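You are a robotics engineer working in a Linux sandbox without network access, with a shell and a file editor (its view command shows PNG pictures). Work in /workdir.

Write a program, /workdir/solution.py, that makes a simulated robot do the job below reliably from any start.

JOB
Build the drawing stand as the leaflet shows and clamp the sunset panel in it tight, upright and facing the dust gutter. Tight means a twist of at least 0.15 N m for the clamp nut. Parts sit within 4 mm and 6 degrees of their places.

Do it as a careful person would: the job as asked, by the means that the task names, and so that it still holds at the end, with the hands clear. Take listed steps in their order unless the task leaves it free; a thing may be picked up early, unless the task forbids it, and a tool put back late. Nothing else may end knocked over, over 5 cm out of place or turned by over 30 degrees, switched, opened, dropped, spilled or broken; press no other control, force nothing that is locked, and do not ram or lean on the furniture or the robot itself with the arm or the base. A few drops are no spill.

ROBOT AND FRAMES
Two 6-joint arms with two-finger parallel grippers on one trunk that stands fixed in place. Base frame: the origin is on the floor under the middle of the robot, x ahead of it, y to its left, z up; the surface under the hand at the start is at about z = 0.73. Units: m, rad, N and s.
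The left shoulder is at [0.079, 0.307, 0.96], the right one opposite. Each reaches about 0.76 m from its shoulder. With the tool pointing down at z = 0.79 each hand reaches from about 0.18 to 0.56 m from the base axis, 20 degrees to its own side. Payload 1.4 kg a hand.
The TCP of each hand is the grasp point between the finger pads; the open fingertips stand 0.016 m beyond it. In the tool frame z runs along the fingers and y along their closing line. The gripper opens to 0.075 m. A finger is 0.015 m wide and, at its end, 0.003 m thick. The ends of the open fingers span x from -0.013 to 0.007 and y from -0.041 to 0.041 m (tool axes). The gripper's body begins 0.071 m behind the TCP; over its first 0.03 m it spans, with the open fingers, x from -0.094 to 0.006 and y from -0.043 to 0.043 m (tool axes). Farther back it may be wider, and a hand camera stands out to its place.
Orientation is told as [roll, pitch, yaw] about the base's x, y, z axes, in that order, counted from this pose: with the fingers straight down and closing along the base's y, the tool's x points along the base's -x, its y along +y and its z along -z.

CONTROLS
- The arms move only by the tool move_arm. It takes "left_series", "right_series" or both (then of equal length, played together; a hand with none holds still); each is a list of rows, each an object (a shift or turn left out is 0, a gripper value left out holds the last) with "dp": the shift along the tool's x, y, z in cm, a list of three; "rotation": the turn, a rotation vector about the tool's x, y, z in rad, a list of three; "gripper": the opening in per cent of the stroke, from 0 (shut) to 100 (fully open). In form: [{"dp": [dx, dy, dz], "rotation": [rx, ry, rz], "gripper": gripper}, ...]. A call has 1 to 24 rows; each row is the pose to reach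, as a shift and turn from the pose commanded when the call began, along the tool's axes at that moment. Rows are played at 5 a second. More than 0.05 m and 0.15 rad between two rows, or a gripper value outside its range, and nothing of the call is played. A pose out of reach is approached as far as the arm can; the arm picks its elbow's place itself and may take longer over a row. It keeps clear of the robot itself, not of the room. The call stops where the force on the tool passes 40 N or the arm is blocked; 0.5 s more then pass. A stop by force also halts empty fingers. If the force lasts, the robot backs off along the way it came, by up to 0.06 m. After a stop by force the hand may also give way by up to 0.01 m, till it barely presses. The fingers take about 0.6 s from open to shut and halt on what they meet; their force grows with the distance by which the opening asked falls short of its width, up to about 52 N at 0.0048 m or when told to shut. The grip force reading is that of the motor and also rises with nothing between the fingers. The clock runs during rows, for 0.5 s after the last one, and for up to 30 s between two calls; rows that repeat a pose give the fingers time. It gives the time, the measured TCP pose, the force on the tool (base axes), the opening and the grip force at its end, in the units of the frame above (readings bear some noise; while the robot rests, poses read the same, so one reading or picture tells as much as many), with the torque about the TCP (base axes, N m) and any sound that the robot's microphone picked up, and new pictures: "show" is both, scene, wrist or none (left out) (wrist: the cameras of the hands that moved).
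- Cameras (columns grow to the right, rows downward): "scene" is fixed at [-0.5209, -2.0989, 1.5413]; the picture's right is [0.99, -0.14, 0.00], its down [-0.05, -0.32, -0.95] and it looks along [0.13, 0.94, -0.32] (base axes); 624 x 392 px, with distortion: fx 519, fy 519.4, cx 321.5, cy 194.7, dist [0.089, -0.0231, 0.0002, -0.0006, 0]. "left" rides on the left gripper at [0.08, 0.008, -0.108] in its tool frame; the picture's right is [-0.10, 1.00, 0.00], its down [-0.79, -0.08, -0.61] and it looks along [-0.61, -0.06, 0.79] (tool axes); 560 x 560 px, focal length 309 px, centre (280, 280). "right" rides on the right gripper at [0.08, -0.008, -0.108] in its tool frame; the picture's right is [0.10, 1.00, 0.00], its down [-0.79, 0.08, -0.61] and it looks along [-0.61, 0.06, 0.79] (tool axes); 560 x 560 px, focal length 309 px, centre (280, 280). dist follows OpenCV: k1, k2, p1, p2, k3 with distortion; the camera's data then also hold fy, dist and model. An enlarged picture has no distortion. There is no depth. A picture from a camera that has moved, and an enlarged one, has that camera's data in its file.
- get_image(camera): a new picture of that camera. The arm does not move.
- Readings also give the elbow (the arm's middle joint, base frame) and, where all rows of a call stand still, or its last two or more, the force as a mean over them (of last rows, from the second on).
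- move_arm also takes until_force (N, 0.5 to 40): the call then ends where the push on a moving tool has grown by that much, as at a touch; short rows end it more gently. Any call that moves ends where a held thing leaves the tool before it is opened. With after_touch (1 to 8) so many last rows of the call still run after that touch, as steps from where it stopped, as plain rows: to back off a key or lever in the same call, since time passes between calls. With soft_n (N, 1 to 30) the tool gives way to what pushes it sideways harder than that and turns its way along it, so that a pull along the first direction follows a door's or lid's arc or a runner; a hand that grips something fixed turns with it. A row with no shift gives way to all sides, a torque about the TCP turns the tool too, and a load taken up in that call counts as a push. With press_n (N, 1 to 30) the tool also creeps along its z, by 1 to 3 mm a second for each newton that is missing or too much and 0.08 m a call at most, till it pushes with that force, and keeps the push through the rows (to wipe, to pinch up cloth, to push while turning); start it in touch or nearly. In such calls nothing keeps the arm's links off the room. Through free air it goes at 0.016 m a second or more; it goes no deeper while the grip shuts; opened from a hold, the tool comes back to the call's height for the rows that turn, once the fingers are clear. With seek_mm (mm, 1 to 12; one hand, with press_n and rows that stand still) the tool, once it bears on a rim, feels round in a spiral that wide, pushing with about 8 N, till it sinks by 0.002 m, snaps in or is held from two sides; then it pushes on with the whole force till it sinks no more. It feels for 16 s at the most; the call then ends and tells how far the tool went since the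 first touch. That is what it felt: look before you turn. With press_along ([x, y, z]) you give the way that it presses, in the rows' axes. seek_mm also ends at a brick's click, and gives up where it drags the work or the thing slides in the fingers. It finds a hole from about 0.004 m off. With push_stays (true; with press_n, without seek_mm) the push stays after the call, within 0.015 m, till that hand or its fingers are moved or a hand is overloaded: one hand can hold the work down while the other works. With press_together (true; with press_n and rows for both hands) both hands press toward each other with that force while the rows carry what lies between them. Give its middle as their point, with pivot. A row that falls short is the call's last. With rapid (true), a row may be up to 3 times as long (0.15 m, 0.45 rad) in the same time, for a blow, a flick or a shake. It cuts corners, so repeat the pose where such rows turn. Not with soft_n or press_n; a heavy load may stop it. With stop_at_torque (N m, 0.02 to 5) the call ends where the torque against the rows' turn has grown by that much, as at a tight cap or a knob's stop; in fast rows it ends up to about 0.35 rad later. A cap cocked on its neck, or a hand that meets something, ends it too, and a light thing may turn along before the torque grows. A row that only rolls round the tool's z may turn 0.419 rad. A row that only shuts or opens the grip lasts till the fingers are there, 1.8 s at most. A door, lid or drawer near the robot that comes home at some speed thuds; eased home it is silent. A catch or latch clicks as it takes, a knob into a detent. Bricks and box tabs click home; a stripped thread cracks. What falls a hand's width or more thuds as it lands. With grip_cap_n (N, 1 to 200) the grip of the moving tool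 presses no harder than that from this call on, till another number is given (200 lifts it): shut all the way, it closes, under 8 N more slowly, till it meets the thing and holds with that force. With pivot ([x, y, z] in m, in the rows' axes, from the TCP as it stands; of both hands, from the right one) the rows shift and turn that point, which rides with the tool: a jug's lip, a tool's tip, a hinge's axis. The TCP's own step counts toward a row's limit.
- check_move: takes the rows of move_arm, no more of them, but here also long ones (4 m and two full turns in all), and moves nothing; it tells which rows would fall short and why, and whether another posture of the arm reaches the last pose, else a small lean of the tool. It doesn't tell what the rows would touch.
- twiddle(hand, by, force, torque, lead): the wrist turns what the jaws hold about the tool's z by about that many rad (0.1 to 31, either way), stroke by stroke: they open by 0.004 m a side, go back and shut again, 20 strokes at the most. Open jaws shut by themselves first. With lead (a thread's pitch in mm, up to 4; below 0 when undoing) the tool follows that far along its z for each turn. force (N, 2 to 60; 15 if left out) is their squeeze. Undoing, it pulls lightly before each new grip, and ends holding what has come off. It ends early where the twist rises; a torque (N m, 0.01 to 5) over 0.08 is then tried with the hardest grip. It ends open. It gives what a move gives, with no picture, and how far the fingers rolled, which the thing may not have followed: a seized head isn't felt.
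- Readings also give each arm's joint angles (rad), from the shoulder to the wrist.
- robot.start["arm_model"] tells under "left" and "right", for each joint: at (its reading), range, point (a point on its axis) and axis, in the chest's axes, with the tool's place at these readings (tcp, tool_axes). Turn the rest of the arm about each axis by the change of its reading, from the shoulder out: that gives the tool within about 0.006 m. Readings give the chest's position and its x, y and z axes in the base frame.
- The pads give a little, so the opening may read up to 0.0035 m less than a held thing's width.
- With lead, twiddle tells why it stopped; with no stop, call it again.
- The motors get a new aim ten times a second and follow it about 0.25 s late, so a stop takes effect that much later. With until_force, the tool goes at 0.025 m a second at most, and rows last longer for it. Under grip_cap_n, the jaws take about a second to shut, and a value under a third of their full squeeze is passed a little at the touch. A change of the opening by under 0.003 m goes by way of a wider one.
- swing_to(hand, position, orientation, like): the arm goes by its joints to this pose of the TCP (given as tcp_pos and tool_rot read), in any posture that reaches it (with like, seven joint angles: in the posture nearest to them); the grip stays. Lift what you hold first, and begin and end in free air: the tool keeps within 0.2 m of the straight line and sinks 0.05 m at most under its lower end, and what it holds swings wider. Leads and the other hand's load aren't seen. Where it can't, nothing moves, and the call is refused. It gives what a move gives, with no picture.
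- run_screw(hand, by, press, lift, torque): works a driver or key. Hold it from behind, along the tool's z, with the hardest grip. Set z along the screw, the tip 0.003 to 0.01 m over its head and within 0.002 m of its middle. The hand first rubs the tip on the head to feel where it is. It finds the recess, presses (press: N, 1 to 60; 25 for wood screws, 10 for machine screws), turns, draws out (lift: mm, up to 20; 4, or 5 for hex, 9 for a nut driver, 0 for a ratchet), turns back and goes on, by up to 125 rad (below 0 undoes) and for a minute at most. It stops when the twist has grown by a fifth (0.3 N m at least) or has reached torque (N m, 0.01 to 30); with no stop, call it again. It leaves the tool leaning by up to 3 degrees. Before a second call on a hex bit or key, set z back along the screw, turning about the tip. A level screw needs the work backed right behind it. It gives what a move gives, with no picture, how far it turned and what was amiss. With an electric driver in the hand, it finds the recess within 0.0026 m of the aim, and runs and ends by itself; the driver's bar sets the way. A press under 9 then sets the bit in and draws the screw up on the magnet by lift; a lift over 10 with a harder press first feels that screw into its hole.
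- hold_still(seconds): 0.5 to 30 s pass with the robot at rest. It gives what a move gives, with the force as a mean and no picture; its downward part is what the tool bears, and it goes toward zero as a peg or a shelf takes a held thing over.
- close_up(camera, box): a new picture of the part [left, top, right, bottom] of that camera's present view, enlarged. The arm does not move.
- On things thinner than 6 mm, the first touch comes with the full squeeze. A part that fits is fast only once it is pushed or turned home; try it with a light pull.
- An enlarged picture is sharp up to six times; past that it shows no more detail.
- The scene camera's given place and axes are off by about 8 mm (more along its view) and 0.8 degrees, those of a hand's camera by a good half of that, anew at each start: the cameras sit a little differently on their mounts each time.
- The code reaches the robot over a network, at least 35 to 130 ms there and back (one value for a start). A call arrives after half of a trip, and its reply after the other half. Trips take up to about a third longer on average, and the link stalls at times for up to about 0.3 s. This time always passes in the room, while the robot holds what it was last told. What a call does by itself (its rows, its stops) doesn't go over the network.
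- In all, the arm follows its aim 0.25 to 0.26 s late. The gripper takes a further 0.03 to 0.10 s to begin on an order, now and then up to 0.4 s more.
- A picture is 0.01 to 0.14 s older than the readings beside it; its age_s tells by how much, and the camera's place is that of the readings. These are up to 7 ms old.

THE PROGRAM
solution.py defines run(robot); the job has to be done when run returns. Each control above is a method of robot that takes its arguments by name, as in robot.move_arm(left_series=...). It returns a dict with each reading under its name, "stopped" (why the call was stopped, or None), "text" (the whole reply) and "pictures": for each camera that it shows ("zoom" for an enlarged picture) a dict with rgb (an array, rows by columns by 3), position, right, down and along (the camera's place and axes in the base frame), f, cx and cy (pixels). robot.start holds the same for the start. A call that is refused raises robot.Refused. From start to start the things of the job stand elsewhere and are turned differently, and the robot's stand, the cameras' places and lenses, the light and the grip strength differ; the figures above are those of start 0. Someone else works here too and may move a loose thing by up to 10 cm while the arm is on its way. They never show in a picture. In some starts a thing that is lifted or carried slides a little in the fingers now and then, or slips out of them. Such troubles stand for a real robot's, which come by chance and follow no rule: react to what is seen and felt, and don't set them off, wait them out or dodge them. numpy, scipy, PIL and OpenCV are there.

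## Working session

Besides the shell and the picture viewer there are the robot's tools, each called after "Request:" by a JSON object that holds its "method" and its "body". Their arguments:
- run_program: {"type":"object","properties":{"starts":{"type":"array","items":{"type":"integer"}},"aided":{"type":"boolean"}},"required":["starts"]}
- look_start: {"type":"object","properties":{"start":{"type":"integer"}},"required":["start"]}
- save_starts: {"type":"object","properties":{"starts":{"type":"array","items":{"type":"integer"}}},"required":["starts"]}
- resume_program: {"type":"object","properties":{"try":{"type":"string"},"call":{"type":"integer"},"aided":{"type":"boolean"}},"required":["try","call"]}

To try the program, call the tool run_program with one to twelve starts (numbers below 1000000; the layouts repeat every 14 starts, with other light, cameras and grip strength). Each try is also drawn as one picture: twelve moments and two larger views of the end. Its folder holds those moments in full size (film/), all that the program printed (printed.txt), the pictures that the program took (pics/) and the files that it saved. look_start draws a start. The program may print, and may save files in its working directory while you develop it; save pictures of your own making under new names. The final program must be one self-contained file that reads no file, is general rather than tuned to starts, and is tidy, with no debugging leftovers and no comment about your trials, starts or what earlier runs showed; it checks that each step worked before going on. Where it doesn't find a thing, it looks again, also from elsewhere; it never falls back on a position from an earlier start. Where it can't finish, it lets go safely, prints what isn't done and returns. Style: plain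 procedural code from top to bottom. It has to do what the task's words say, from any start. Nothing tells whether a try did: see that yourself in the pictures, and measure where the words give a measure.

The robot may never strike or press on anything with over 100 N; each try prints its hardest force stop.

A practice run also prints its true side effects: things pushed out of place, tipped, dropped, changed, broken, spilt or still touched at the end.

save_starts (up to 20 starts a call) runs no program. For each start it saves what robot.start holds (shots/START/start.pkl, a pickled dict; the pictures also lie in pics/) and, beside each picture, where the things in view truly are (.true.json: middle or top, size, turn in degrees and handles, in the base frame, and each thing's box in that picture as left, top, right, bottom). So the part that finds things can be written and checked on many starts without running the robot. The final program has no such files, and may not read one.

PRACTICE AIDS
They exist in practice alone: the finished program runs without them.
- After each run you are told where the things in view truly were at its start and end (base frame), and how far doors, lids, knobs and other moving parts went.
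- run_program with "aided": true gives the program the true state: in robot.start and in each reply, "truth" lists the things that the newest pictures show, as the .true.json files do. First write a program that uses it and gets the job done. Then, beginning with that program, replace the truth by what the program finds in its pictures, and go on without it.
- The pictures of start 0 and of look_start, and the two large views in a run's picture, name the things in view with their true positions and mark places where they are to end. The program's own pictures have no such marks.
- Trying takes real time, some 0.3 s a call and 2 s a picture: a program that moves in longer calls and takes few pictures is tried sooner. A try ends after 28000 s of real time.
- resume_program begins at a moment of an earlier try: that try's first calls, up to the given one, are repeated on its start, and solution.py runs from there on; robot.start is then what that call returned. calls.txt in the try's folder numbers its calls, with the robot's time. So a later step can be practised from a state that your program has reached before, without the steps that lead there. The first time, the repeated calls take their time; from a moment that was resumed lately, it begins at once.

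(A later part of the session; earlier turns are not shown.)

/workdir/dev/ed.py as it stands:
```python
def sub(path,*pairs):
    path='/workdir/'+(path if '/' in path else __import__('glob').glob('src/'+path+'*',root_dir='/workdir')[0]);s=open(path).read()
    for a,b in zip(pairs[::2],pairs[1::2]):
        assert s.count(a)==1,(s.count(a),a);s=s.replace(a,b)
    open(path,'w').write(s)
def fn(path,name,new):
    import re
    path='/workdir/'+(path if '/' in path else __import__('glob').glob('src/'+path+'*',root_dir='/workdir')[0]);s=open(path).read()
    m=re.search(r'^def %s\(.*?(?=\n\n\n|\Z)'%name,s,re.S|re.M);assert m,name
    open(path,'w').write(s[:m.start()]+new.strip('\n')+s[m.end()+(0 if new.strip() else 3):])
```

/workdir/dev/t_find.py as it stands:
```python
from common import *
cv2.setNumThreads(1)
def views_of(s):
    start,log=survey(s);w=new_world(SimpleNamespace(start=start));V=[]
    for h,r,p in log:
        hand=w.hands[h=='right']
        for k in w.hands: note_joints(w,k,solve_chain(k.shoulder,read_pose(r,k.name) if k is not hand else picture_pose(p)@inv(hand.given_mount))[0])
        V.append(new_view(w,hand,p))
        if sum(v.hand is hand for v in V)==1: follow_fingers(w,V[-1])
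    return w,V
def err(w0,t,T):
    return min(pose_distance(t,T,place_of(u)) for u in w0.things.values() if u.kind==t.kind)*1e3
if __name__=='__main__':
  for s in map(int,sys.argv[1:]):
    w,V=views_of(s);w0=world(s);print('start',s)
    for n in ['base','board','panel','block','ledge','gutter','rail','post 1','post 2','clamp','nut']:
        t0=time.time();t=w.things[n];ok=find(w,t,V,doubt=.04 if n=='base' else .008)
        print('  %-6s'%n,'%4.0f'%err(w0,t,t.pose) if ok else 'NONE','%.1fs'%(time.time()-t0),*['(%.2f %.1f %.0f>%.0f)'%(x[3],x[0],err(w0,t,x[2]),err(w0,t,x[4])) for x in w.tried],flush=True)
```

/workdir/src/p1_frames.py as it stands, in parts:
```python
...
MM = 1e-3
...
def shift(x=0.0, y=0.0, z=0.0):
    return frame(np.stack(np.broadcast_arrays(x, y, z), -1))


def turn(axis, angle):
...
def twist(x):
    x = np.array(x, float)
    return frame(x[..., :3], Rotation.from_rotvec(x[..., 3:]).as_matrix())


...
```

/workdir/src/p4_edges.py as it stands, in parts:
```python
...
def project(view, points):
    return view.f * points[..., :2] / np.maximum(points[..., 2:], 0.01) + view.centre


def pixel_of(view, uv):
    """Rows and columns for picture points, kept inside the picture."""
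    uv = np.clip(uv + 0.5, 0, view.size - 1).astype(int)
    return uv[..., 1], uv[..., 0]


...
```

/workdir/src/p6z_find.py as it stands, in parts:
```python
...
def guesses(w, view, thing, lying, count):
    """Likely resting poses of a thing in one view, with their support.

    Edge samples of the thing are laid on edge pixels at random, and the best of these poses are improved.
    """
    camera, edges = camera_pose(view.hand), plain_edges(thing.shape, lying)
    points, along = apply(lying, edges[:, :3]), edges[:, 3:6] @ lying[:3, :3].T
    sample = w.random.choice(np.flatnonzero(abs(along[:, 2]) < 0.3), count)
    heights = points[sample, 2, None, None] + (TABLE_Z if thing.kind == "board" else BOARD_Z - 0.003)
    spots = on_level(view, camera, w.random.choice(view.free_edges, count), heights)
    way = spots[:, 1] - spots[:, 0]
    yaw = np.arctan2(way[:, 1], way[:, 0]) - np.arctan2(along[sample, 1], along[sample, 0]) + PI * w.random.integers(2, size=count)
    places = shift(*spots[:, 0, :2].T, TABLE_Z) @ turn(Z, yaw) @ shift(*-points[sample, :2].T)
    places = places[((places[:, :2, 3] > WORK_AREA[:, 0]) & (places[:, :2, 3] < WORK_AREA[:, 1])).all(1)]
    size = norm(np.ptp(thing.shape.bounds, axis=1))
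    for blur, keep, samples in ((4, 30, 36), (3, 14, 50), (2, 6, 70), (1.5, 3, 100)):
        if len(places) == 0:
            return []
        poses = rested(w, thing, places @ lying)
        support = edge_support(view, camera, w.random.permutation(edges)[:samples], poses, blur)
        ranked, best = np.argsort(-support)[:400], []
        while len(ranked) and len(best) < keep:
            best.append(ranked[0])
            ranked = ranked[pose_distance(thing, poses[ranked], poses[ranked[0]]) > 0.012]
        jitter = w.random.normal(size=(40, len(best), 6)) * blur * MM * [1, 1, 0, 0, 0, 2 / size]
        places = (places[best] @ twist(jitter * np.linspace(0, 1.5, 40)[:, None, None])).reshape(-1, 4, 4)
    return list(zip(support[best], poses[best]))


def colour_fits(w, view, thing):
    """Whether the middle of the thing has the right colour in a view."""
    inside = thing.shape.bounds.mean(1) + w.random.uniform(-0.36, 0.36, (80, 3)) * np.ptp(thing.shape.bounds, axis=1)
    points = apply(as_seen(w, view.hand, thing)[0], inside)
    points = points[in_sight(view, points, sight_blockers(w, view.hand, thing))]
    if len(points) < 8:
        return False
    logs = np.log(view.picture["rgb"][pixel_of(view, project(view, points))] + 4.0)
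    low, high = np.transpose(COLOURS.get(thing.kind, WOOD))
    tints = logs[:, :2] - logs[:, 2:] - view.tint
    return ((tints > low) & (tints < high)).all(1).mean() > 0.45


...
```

```bash
cd /workdir/dev; python - <<'EOF'
from ed import *
sub('p6z','''        jitter = w.random.normal(size=(40, len(best), 6)) * blur * MM * [1, 1, 0, 0, 0, 2 / size]
        places = (places[best] @ twist(jitter * np.linspace(0, 1.5, 40)[:, None, None])).reshape(-1, 4, 4)
''','''        x, y, swing = w.random.normal(size=(3, 40, len(best))) * np.linspace(0, 1.5 * blur * MM, 40)[:, None]
        places = (places[best] @ shift(x, y) @ turn(Z, 2 * swing / size)).reshape(-1, 4, 4)
''','''    logs = np.log(view.picture["rgb"][pixel_of(view, project(view, points))] + 4.0)
    low, high = np.transpose(COLOURS.get(thing.kind, WOOD))
    tints = logs[:, :2] - logs[:, 2:] - view.tint
    return ((tints > low) & (tints < high)).all(1).mean() > 0.45''','''    colours = tints(view.picture["rgb"][pixel_of(view, project(view, points))]) - view.tint
    low, high = np.transpose(COLOURS.get(thing.kind, WOOD))
    return ((colours > low) & (colours < high)).all(1).mean() > 0.45''')
EOF
export OMP_NUM_THREADS=1; python t_find.py 0 1 > ../tmp/a.txt 2>&1 & python t_find.py 2 3; wait; cat ../tmp/a.txt
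```

```text
start 2
  base     11 6.2s (0.60 3.5 16>14) (0.54 3.5 18>10) (0.46 0.0 485>502) (0.45 3.5 21>12) (0.42 0.0 273>273) (0.41 3.5 31>15) (0.40 3.5 38>11) (0.40 0.0 483>483)
  board   929 4.0s (0.56 0.3 813>812) (0.56 0.0 748>743) (0.55 0.0 992>992) (0.55 0.0 274>278) (0.53 1.2 927>929) (0.53 0.3 808>813) (0.53 0.0 755>752) (0.53 0.0 998>992)
  panel   181 3.6s (0.62 1.2 181>181) (0.61 0.5 17>19) (0.58 0.3 180>180) (0.54 1.1 181>181) (0.53 0.0 561>558) (0.53 0.0 180>176) (0.52 0.0 198>198) (0.51 0.0 188>188)
  block    16 2.0s (0.63 0.0 263>261) (0.60 2.2 16>16) (0.59 0.0 312>312) (0.56 0.0 263>263) (0.55 0.0 191>191) (0.55 0.0 256>256) (0.54 0.0 212>216) (0.53 0.0 134>134)
  ledge    17 5.7s (0.62 3.4 17>17) (0.57 0.0 245>245) (0.56 0.0 293>298) (0.55 0.0 280>291) (0.55 2.4 44>11) (0.51 0.0 257>249) (0.50 0.8 204>205) (0.50 0.0 148>148)
  gutter  568 6.1s (0.65 0.8 21>22) (0.59 0.0 193>193) (0.59 0.0 54>45) (0.58 1.4 35>24) (0.57 0.0 493>494) (0.57 0.0 601>601) (0.57 1.4 553>568) (0.54 1.0 50>40)
  rail     14 2.3s (0.64 1.9 12>14) (0.55 0.0 183>184) (0.52 1.9 34>17) (0.51 0.0 720>720) (0.49 0.0 197>198) (0.48 0.0 624>624) (0.48 0.0 193>193) (0.47 0.0 740>740)
  post 1   13 5.2s (0.59 2.9 13>13) (0.54 0.0 580>582) (0.53 2.9 13>13) (0.53 0.0 545>552) (0.52 0.0 589>585) (0.52 0.0 525>513) (0.51 2.8 38>16) (0.51 0.0 568>571)
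  post 2   13 3.4s (0.54 0.0 579>585) (0.53 2.9 13>13) (0.53 0.0 566>569) (0.52 0.0 524>524) (0.52 0.0 592>583) (0.51 0.0 224>226) (0.51 0.0 597>597) (0.50 2.8 38>15)
  clamp    15 1.9s (0.57 1.5 21>15) (0.52 0.0 475>475) (0.52 0.0 479>484) (0.51 0.0 279>279) (0.51 0.0 250>250) (0.51 0.0 388>381) (0.50 0.0 590>590) (0.50 0.0 490>490)
  nut    NONE 2.4s (0.73 0.0 610>609) (0.65 0.0 602>602) (0.63 0.3 649>646) (0.60 0.2 720>717) (0.54 0.0 407>406) (0.53 0.0 382>377) (0.53 0.0 656>656) (0.53 0.0 774>774)
start 3
  base      4 7.1s (0.64 3.8 13>3) (0.54 3.8 19>4) (0.49 3.7 22>13) (0.47 3.8 34>3) (0.46 3.8 24>3) (0.44 0.0 726>726) (0.43 0.0 449>449) (0.43 0.0 370>403)
  board     5 4.9s (0.71 3.7 4>5) (0.65 0.9 888>888) (0.64 0.0 939>939) (0.64 0.3 923>923) (0.64 0.0 922>922) (0.63 0.0 921>921) (0.62 0.0 924>923) (0.62 0.0 931>930)
  panel   180 2.9s (0.60 1.4 180>180) (0.56 0.0 293>292) (0.55 1.3 10>5) (0.54 0.0 244>240) (0.53 0.0 187>187) (0.52 0.0 268>265) (0.52 0.0 201>201) (0.50 0.0 131>133)
  block     5 2.5s (0.58 0.0 128>129) (0.57 0.2 188>186) (0.57 2.3 4>5) (0.56 0.0 108>106) (0.55 0.0 488>496) (0.52 0.0 557>562) (0.52 0.0 190>189) (0.51 0.0 506>500)
  ledge     7 3.3s (0.69 3.4 8>7) (0.52 0.6 203>203) (0.51 3.2 14>6) (0.51 0.0 594>594) (0.50 0.0 1005>1002) (0.48 0.7 206>204) (0.48 0.0 564>564) (0.48 0.0 1013>1010)
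  gutter   10 3.4s (0.63 1.1 9>10) (0.60 1.1 552>555) (0.58 0.8 37>9) (0.58 0.0 663>663) (0.57 0.0 685>685) (0.56 0.0 490>493) (0.55 0.0 285>286) (0.55 0.0 569>571)
  rail      5 3.1s (0.66 3.9 7>5) (0.52 0.0 136>118) (0.47 0.0 141>141) (0.46 0.0 134>134) (0.45 3.9 17>5) (0.44 3.9 14>5) (0.44 0.0 114>114) (0.43 0.0 182>182)
  post 1    6 4.5s (0.66 3.2 4>5) (0.64 3.1 4>4) (0.52 3.1 31>5) (0.51 3.2 18>6) (0.50 0.0 242>242) (0.49 3.1 24>4) (0.47 0.0 378>378) (0.46 0.0 283>282)
  post 2    5 5.0s (0.64 3.2 5>5) (0.56 0.0 19>19) (0.53 3.1 32>6) (0.53 0.3 43>45) (0.51 0.0 255>255) (0.50 0.0 9>6) (0.50 3.2 20>7) (0.49 0.0 409>409)
  clamp     9 3.2s (0.62 2.2 9>9) (0.57 1.6 73>73) (0.52 0.4 53>54) (0.51 1.0 51>53) (0.51 0.0 576>575) (0.50 0.0 572>572) (0.50 0.0 617>622) (0.47 0.0 311>317)
  nut       6 2.5s (0.75 0.0 655>656) (0.75 2.1 6>6) (0.54 0.0 391>391) (0.53 0.6 654>654) (0.50 0.0 548>547) (0.50 0.0 567>568) (0.48 0.0 602>593) (0.48 0.0 229>229)
start 0
  base      2 7.7s (0.67 3.6 12>1) (0.51 3.6 21>3) (0.46 3.6 23>2) (0.46 3.6 15>1) (0.44 0.0 352>366) (0.43 0.0 273>273) (0.43 0.0 647>690) (0.42 0.0 473>481)
  board     2 2.3s (0.67 0.0 935>935) (0.66 0.9 817>817) (0.65 0.0 930>930) (0.65 0.0 927>927) (0.65 0.0 922>922) (0.63 0.0 926>926) (0.63 0.0 924>924) (0.58 2.9 6>2)
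  panel   180 3.0s (0.56 1.4 180>180) (0.54 1.3 28>12) (0.51 0.0 315>317) (0.49 0.0 244>239) (0.47 0.1 239>236) (0.47 0.0 323>323) (0.47 0.0 256>249) (0.46 0.0 248>248)
  block     7 2.4s (0.57 0.0 158>158) (0.54 0.0 106>104) (0.54 1.9 6>7) (0.52 0.1 194>195) (0.52 0.2 194>195) (0.52 0.0 127>125) (0.51 0.0 195>195) (0.50 0.0 169>169)
  ledge     5 4.5s (0.68 3.9 6>5) (0.61 0.0 190>193) (0.59 0.1 203>203) (0.56 3.9 21>5) (0.54 3.9 22>2) (0.54 0.0 200>199) (0.53 0.0 193>198) (0.52 0.0 204>204)
  gutter   10 4.1s (0.63 2.5 5>4) (0.60 1.7 504>505) (0.59 1.9 530>527) (0.58 0.9 530>529) (0.57 1.7 24>12) (0.56 2.6 26>10) (0.54 0.7 73>69) (0.54 0.0 499>499)
  rail      7 2.8s (0.64 3.2 9>7) (0.50 0.0 187>186) (0.49 0.0 150>148) (0.48 0.0 224>224) (0.48 0.1 120>120) (0.47 0.0 104>117) (0.47 0.0 146>144) (0.46 0.0 232>231)
  post 1    7 4.0s (0.65 2.7 8>6) (0.63 2.5 7>6) (0.51 2.7 22>7) (0.51 0.0 30>30) (0.50 0.0 240>240) (0.50 0.0 258>258) (0.49 2.6 23>8) (0.49 0.0 501>501)
  post 2    7 3.8s (0.63 2.5 7>7) (0.52 2.5 35>10) (0.52 0.0 237>237) (0.52 0.0 273>273) (0.50 0.0 251>252) (0.50 0.0 500>500) (0.50 0.0 31>31) (0.50 0.0 476>476)
  clamp     8 3.0s (0.59 3.0 11>8) (0.55 1.9 73>73) (0.53 0.8 51>52) (0.52 0.0 384>384) (0.52 0.0 389>389) (0.51 0.0 388>388) (0.50 0.0 360>360) (0.49 0.0 263>262)
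  nut       9 2.7s (0.59 0.0 812>800) (0.58 0.0 64>64) (0.55 1.2 20>9) (0.54 0.4 861>874) (0.53 0.0 843>843) (0.53 0.0 997>995) (0.49 0.0 1011>1011) (0.47 0.0 810>816)
start 1
  base     12 6.7s (0.67 3.0 17>15) (0.61 3.0 27>12) (0.47 3.0 40>12) (0.45 3.0 33>4) (0.45 3.0 60>14) (0.45 0.0 532>532) (0.45 3.0 36>15) (0.44 3.0 61>15)
  board    12 3.5s (0.69 3.3 9>12) (0.65 0.8 823>822) (0.59 0.0 747>749) (0.59 2.1 937>937) (0.59 1.3 889>889) (0.58 0.0 921>921) (0.58 0.0 919>919) (0.57 0.5 748>749)
  panel    12 4.0s (0.60 1.5 21>12) (0.60 0.0 240>237) (0.59 1.5 181>180) (0.59 0.9 25>12) (0.58 0.0 233>230) (0.52 0.4 180>182) (0.51 0.0 181>181) (0.50 0.5 181>180)
  block    15 4.2s (0.58 0.6 173>174) (0.58 0.0 220>226) (0.57 0.7 179>177) (0.56 0.0 233>232) (0.55 0.0 184>184) (0.55 2.2 14>15) (0.51 0.4 170>172) (0.50 0.0 616>615)
  ledge    15 6.7s (0.69 3.4 16>15) (0.55 0.0 120>119) (0.55 0.0 510>511) (0.53 0.0 520>520) (0.53 0.0 497>498) (0.51 0.0 240>237) (0.50 3.4 20>14) (0.49 3.4 26>17)
  gutter   18 5.5s (0.64 1.1 18>18) (0.59 0.0 567>567) (0.58 0.0 594>596) (0.58 0.0 582>582) (0.55 1.1 29>19) (0.55 0.0 113>119) (0.55 0.0 543>544) (0.55 0.2 504>511)
  rail     15 3.1s (0.68 1.6 16>15) (0.51 0.0 551>551) (0.50 0.0 578>577) (0.50 0.0 527>527) (0.48 0.0 353>353) (0.47 1.6 17>14) (0.47 0.0 589>578) (0.47 0.0 198>191)
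  post 1   16 5.2s (0.65 2.9 16>16) (0.63 2.8 14>15) (0.53 0.0 300>302) (0.49 2.9 27>15) (0.49 2.7 26>15) (0.47 0.0 513>510) (0.43 0.0 338>338) (0.42 0.0 44>44)
  post 2   14 5.6s (0.64 2.8 15>15) (0.53 0.0 299>301) (0.51 0.0 379>372) (0.51 2.8 13>14) (0.49 2.0 20>11) (0.48 2.8 27>15) (0.48 0.0 513>510) (0.47 2.7 23>15)
  clamp    15 2.9s (0.65 3.3 15>15) (0.58 2.5 74>74) (0.53 1.0 54>54) (0.50 0.0 207>208) (0.50 0.0 53>53) (0.48 0.0 459>459) (0.48 0.0 461>461) (0.48 0.0 464>464)
  nut      11 2.3s (0.56 1.4 10>12) (0.54 0.0 892>892) (0.52 0.0 832>829) (0.52 0.0 863>863) (0.50 0.0 876>876) (0.50 0.0 827>830) (0.50 1.4 18>11) (0.49 0.0 401>401)
```

```bash
cd /workdir; ls; ls src dev runs | head -120; wc -l src/*; cat mk.sh
```

```text
dev
mk.sh
pics
runs
shots
solution.py
src
start0
tmp
dev:
c1.py
c2.py
c3.py
c4.py
c5.py
c6.py
common.py
crop.py
e1.py
e2.py
e3.py
ed.py
harness.py
kin.py
lg.py
lib0.py
maps.py
models0.py
mont.py
ov.py
pm.py
st.py
t1.py
t_carry.py
t_col.py
t_find.py
t_gamma.py
t_panel.py
t_plan.py
t_rel.py
t_see.py
t_sv.py
t_track.py
t_w.py
vis0.py

runs:
002_start1
003_start1
004_start1
005_start1
005_start2
006_start1
006_start11
006_start3
007_start1
008_start1
009_start12
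009_start2
010_start0
010_start1
010_start2
010_start3
010_start4
010_start5
010_start6
011_start10
011_start11
011_start12
011_start13
011_start7
011_start8
011_start9
012_start0
012_start9
013_start0
014_start0
015_start0
016_start0
017_start0
017_start4
017_start9
018_start0
018_start4
019_start4
020_start4
021_start4
022_start4
023_start4
024_start0
024_start11
024_start4
025_start0
026_start4
027_start0
028_start0
029_start0
030_start0

src:
p1_frames.py
p2_models.py
p3_filter.py
p4_edges.py
p5_motion.py
p6_look.py
p6z_find.py
p7_grasp.py
p8_build.py
p9_fit.py
  155 src/p1_frames.py
  147 src/p2_models.py
  137 src/p3_filter.py
  201 src/p4_edges.py
  255 src/p5_motion.py
  110 src/p6_look.py
  145 src/p6z_find.py
  233 src/p7_grasp.py
   85 src/p8_build.py
  156 src/p9_fit.py
 1624 total
#!/bin/bash
# mk.sh            -> final solution;  mk.sh exp.py -> with the dev harness and that experiment
cd /workdir; export LC_ALL=C
if [ -z "$1" ]; then cat src/[pq][0-9]*.py > solution.py; else cat src/[pq][0-9]*.py dev/harness.py "$1" > solution.py; fi
python -c "import ast;ast.parse(open('/workdir/solution.py').read())"
```

```bash
cd /workdir; cat src/p1_frames.py src/p2_models.py
```

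```text
"""Build the drawing stand and clamp the sunset panel in it.

The hand cameras find the parts by their outlines and follow them by their edges. One Kalman filter holds the
places of all parts and the errors of both arms, so each picture also calibrates the arm that took it.
Poses are 4 x 4 matrices, small motions are twists (shift, then rotation vector), lengths are metres.
"""
import itertools
import math
from types import SimpleNamespace

import cv2
import numpy as np
from scipy.sparse.csgraph import dijkstra
from scipy.spatial.transform import Rotation

PI = math.pi
MM = 1e-3
TABLE_Z = 0.73
BOARD_Z = 0.739
X, Y, Z = 0, 1, 2
inv = np.linalg.inv
norm = np.linalg.norm


class Failed(Exception):
    """A step did not work out."""


# ---------------------------------------------------------------- frames

def frame(position=(0, 0, 0), rotation=np.eye(3)):
    position = np.asarray(position, float)
    T = np.zeros(np.broadcast_shapes(position.shape[:-1], rotation.shape[:-2]) + (4, 4))
    T[..., :3, :3], T[..., :3, 3], T[..., 3, 3] = rotation, position, 1
    return T


def shift(x=0.0, y=0.0, z=0.0):
    return frame(np.stack(np.broadcast_arrays(x, y, z), -1))


def turn(axis, angle):
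    T = np.tile(np.eye(4), np.shape(angle) + (1, 1))
    i, j = (axis + 1) % 3, (axis + 2) % 3
    T[..., i, i] = T[..., j, j] = np.cos(angle)
    T[..., j, i] = np.sin(angle)
    T[..., i, j] = -T[..., j, i]
    return T


def twist(x):
    x = np.array(x, float)
    return frame(x[..., :3], Rotation.from_rotvec(x[..., 3:]).as_matrix())


def untwist(T):
    return np.concatenate([T[..., :3, 3], Rotation.from_matrix(T[..., :3, :3]).as_rotvec()], -1)


def adjoint(T):
    """The matrix that takes a twist from the frame T to the frame in which T is given."""
    R = T[:3, :3]
    return np.block([[R, np.cross(T[:3, 3], R.T).T], [np.zeros((3, 3)), R]])


def apply(T, points):
    return points @ np.swapaxes(T[..., :3, :3], -1, -2) + T[..., None, :3, 3]


def heading(T):
    return math.atan2(T[1, 0], T[0, 0])


def wrap(angle):
    return (angle + PI) % (2 * PI) - PI


def between(A, B, count):
    """Poses on the straight way from A (left out) to B."""
    return A @ twist(np.arange(1, count + 1)[:, None] / count * untwist(inv(A) @ B))


# ---------------------------------------------------------------- arms

DOWN = turn(Y, PI)
JOINT_AXES = (Z, Y, Y, Y, Z, X)
LINKS = (shift(), shift(0.02), shift(z=0.264), shift(0.245, 0, 0.06), shift(0.074), shift())
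FLANGE = shift(0.1663, 0, -0.044) @ turn(Y, PI / 2)
JOINT_LOW = np.array([-2.0, -1.536, -1.536, -1.536, -1.536, -2.059])
JOINT_HIGH = np.array([2.0, 2.059, 1.483, 1.536, 1.536, 2.059])
LINK_MASSES = ((1, 1.4, (0, 0, 0.13)), (2, 1.0, (0.12, 0, 0.05)), (3, 0.47, (0.06, 0, 0)),
               (4, 0.4, (0.02, 0, 0)), (5, 0.6, (0.08, 0, -0.02)))
JOINT_GIVE = np.array([0, 0.8, 0.4, 5.5, 7, 0]) * 1e-3
JOINT_SLACK = np.array([0, 0.6, 0.6, 1.6, 1.7, 0]) * 1e-3


def chain(root, angles):
    """Frames of the six links and, last, of the tool."""
    frames = [root]
    for j in range(6):
        frames.append(frames[-1] @ LINKS[j] @ turn(JOINT_AXES[j], angles[..., j]))
    return frames[1:] + [frames[-1] @ FLANGE]


def solve_chain(root, T):
    """Joint angles for tool poses, and how much farther the arm could stretch."""
    T = inv(root) @ T @ inv(FLANGE)
    x, y, z = T[..., 0, 3], T[..., 1, 3], T[..., 2, 3]
    swing = np.arctan2(y, x)
    M = turn(Z, -swing) @ T
    pitch = np.arctan2(-M[..., 2, 0], M[..., 0, 0])
    out, up = np.hypot(x, y) - 0.02 - 0.074 * np.cos(pitch), z + 0.074 * np.sin(pitch)
    span, upper, fore = np.hypot(out, up), 0.264, math.hypot(0.245, 0.06)
    bend = np.arccos(np.clip((span ** 2 - upper ** 2 - fore ** 2) / (2 * upper * fore), -1, 1))
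    shoulder = np.arctan2(out, up) - np.arctan2(fore * np.sin(bend), upper + fore * np.cos(bend))
    elbow = bend - math.atan2(0.245, 0.06)
    angles = [swing, shoulder, elbow, pitch - shoulder - elbow, np.arcsin(np.clip(M[..., 1, 0], -1, 1)),
              np.arctan2(-M[..., 1, 2], M[..., 1, 1])]
    return np.stack(angles, -1), upper + fore - span


def sag(angles):
    """How far the arm's weight bends each joint beyond its reading."""
    frames, torque = chain(np.eye(4), angles), np.zeros(angles.shape)
    for link, mass, middle in LINK_MASSES:
        at = frames[link][..., :3, :3] @ middle + frames[link][..., :3, 3]
        for j in range(link + 1):
            arm, axis = at - frames[j][..., :3, 3], frames[j][..., :3, JOINT_AXES[j]]
            torque[..., j] += 9.81 * mass * (axis[..., 1] * arm[..., 0] - axis[..., 0] * arm[..., 1])
    return torque * JOINT_GIVE + np.tanh(torque / 0.05) * JOINT_SLACK


def true_chain(hand, joints=None):
    """Where the links truly are at these joint readings."""
    joints = hand.joints if joints is None else joints
    return chain(hand.root, joints + hand.zero + hand.play + sag(joints))


def tool_pose(hand):
    return true_chain(hand)[6]


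def camera_pose(hand):
    return tool_pose(hand) @ hand.mount


def joints_for(hand, T):
    """Joint readings at which the tool truly is at T, and the room left to the nearest limit."""
    angles, slack = solve_chain(hand.root, T)
    joints = angles - hand.zero - hand.play
    joints = joints - sag(joints)
    room = np.minimum(np.minimum(joints, angles) - JOINT_LOW, JOINT_HIGH - np.maximum(joints, angles)).min(-1)
    return joints, np.minimum(room, 10 * slack)


# ---------------------------------------------------------------- shapes of the things (mm)
# An edge sample is a point, its edge's direction, for the outline of a round thing the signed radius, and a weight:
# the edges on which a thing stands blur into its shadow and count for little.

def line(a, b, count):
    a, b = np.array(a, float), np.array(b, float)
    t = np.arange(1, count + 1)[:, None] / (count + 1)
    return np.c_[a + t * (b - a), np.tile((b - a) / norm(b - a), (count, 1)), 0 * t, 0 * t + (0.15 if a[2] == b[2] == 0 else 1)]


def rectangle(x0, x1, y0, y1, z, nx, ny):
    return np.vstack([line((x0, y, z), (x1, y, z), nx) for y in (y0, y1)]
                     + [line((x, y0, z), (x, y1, z), ny) for x in (x0, x1)])


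def cuboid(box, nx, ny, nz):
    return np.vstack([rectangle(*box[:4], z, nx, ny) for z in box[4:]]
                     + [line((x, y, box[4]), (x, y, box[5]), nz) for x in box[:2] for y in box[2:4]])


def circle(x, y, z, radius, count):
    a = np.arange(count) * 2 * PI / count
    return np.c_[x + radius * np.cos(a), y + radius * np.sin(a), z + 0 * a, -np.sin(a), np.cos(a), 0 * a, 0 * a, 1 + 0 * a]


def rod(x, y, z0, z1, radius, count):
    return np.vstack([line((x, y, z0), (x, y, z1), count) + [0, 0, 0, 0, 0, 0, r, 0] for r in (-radius, radius)])


def carve(box, pockets):
    """Boxes that fill a box but for its pockets (x0, x1, y0, y1, floor)."""
    xs = sorted({*box[0:2], *(v for p in pockets for v in p[0:2])})
    ys = sorted({*box[2:4], *(v for p in pockets for v in p[2:4])})
    boxes = []
    for y0, y1 in zip(ys, ys[1:]):
        for x0, x1 in zip(xs, xs[1:]):
            top = min([box[5]] + [p[4] for p in pockets if p[0] <= x0 < p[1] and p[2] <= y0 < p[3]])
            if boxes and boxes[-1][1:] == [x0, y0, y1, box[4], top]:
                boxes[-1][1] = x1
            elif top > box[4]:
                boxes.append([x0, x1, y0, y1, box[4], top])
    return boxes


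def shape(edges, boxes):
    boxes = np.array(boxes, float).reshape(-1, 3, 2) * MM
    return SimpleNamespace(edges=np.vstack(edges) * [MM, MM, MM, 1, 1, 1, MM, 1], boxes=boxes,
                           bounds=np.c_[boxes[:, :, 0].min(0), boxes[:, :, 1].max(0)])


def base_shape():
    body, recess = [-120, 120, -65, 65, 0, 30], [-101.2, 101.2, -53.2, -16.8, 25.5]
    mortises = [[x - 9.5, x + 9.5, 34.5, 45.5, 8] for x in (-70, 70)]
    edges = [cuboid(body, 30, 18, 5), rectangle(*recess[:4], 30, 24, 6), rectangle(*recess, 12, 3)]
    edges += [rectangle(*m[:4], 30, 7, 5) for m in mortises] + [rod(x, 5, 30, 40, 3, 4) for x in (-80, 80)]
    return shape(edges, carve(body, mortises + [recess]) + [[x - 2, x + 2, 3, 7, 30, 44] for x in (-80, 80)])


def post_shape():
    body = [-12.85, 12.85, -8.9, 8.9, -75, 75]
    edges = [cuboid(body, 7, 5, 24)]
    for s in (-1, 1):
        edges += [line((x, y, 75 * s), (x, y, 93.5 * s), 5) for x in (-9, 9) for y in (-5, 5)]
        edges.append(rectangle(-7.5, 7.5, -3.5, 3.5, 95 * s, 5, 2))
    return shape(edges, [body, [-9, 9, -5, 5, -93.5, 93.5], [-7.5, 7.5, -3.5, 3.5, -95, 95]])


def ledge_shape():
    body, groove = [-100, 100, -18, 18, 0, 24], [-92.2, 92.2, 6.45, 13.55, 8.5]
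    edges = [cuboid(body, 28, 8, 5), rectangle(*groove[:4], 24, 26, 2)]
    return shape(edges + [circle(x, -7, 24, 3.6, 12) for x in (-80, 80)], carve(body, [groove]))


def gutter_shape():
    body = [-100, 100, -17, 17, 0, 20]
    return shape([cuboid(body, 36, 8, 4)], [body])


def rail_shape():
    body, mortises = [-95, 95, -11, 11, 0, 22], [[x - 9.5, x + 9.5, -5.5, 5.5, 0] for x in (-70, 70)]
    edges = [cuboid(body, 30, 6, 6), rod(0, 0, 22, 45, 3, 8)] + [rectangle(*m[:4], 22, 6, 4) for m in mortises]
    return shape(edges, carve(body, mortises) + [[-2, 2, -2, 2, 22, 47]])


def panel_shape():
    body = [-90, 90, -3, 3, 0, 163]
    return shape([cuboid(body, 30, 0, 30)], [body])


def clamp_shape():
    plate = [-25, 25, -26.5, 26.5, 12, 22]
    edges = [rectangle(*plate[:4], 22, 14, 14), rectangle(*plate[:4], 0, 14, 0), circle(0, 7.6, 22, 3.7, 14)]
    edges += [line((x, y, 0), (x, y, 22), 6) for x in plate[:2] for y in plate[2:4]]
    edges += [line((x, -10, 12), (x, 18, 12), 8) for x in plate[:2]]
    return shape(edges, [plate, [-25, 25, -26.5, -23.5, 0, 12], [-25, 25, 21.5, 26.5, 0, 12]])


def nut_shape():
    edges = [circle(0, 0, 14, 12.9, 24), circle(0, 0, 14, 4.3, 12), circle(0, 0, 4, 13.7, 24), rod(0, 0, 4, 14, 13.7, 4)]
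    corners = 12.8 * np.exp(1j * np.radians([15, 30, 45, 60, 75]))
    return shape(edges, [[-c.real, c.real, -c.imag, c.imag, 4, 14] for c in corners] + [[-4, 4, -4, 4, 0, 4]])


def block_shape():
    body = [-70, 70, -35, 35, 0, 28]
    return shape([cuboid(body, 24, 12, 6)], carve(body, [[-70, 70, -3.5, 3.5, 8]]))


def board_shape():
    """Only the near half of the drawing board is used; its frame lies in the middle of its front edge."""
    edges = [line((-370, 0, z), (370, 0, z), 80) for z in (0, 9)] + [line((x, 0, 9), (x, 260, 9), 30) for x in (-370, 370)]
    return shape(edges, [[-370, 370, 0, 490, 0, 9]])


FINGER_Z = np.array([16, 11, 5, -3, -11, -22, -35, -47, -60])
FINGER_BACK = np.interp(-FINGER_Z, [-16, -5, 37, 52], [-5, -15.5, -54, -94])
FINGER_THICK = np.interp(-FINGER_Z, [-16, -7, 0, 11, 47], [3, 4.4, 5.5, 7.5, 22])


def finger_edges(width):
    """The outline of both fingers as their camera sees it, in the tool's frame."""
    half, edges = width / 2 / MM, []
    for s in (-1, 1):
        edges += [line((5.3, s * (half + 4.4), 6.8), (5.5, s * (half + 7.45), -11.2), 8),
                  line((5.5, s * (half + 7.45), -11.2), (5.9, s * (half + 22.2), -47.2), 16),
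                  line((6.7, s * (half + 0.5), 13.55), (6.7, s * (half + 2.5), 13.55), 4),
                  line((-15.45, s * half, 4.8), (-53.85, s * (half + 2.6), -37.2), 20)]
    return np.vstack(edges) * [MM, MM, MM, 1, 1, 1, MM, 1]


def gripper_boxes(width):
    half, boxes = width / 2 / MM, [[-94, 6, -60, 60, -88, -60]]
    for k, s in itertools.product(range(1, len(FINGER_Z)), (-1, 1)):
        boxes.append([FINGER_BACK[k], 7, *sorted((s * half, s * (half + FINGER_THICK[k]))), FINGER_Z[k], FINGER_Z[k - 1]])
    return np.array(boxes).reshape(-1, 3, 2) * MM


SHAPES = {"base": base_shape(), "post 1": post_shape(), "post 2": post_shape(), "ledge": ledge_shape(),
          "gutter": gutter_shape(), "rail": rail_shape(), "panel": panel_shape(), "clamp": clamp_shape(),
          "nut": nut_shape(), "block": block_shape(), "board": board_shape()}
# The turns that leave a thing as it was, and how the things rest that do not lie on their underside.
SYMMETRIES = {kind: turn(Z, np.arange(count) * 2 * PI / count) for kind, count in
              dict(base=1, ledge=1, gutter=2, rail=2, panel=1, clamp=1, nut=24, block=2, board=1).items()}
SYMMETRIES["post"] = np.array([np.eye(4), turn(X, PI), turn(Y, PI), turn(Z, PI)])
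RESTING = {"post": shift(z=0.009) @ turn(X, PI / 2), "panel": shift(z=0.008)}
```

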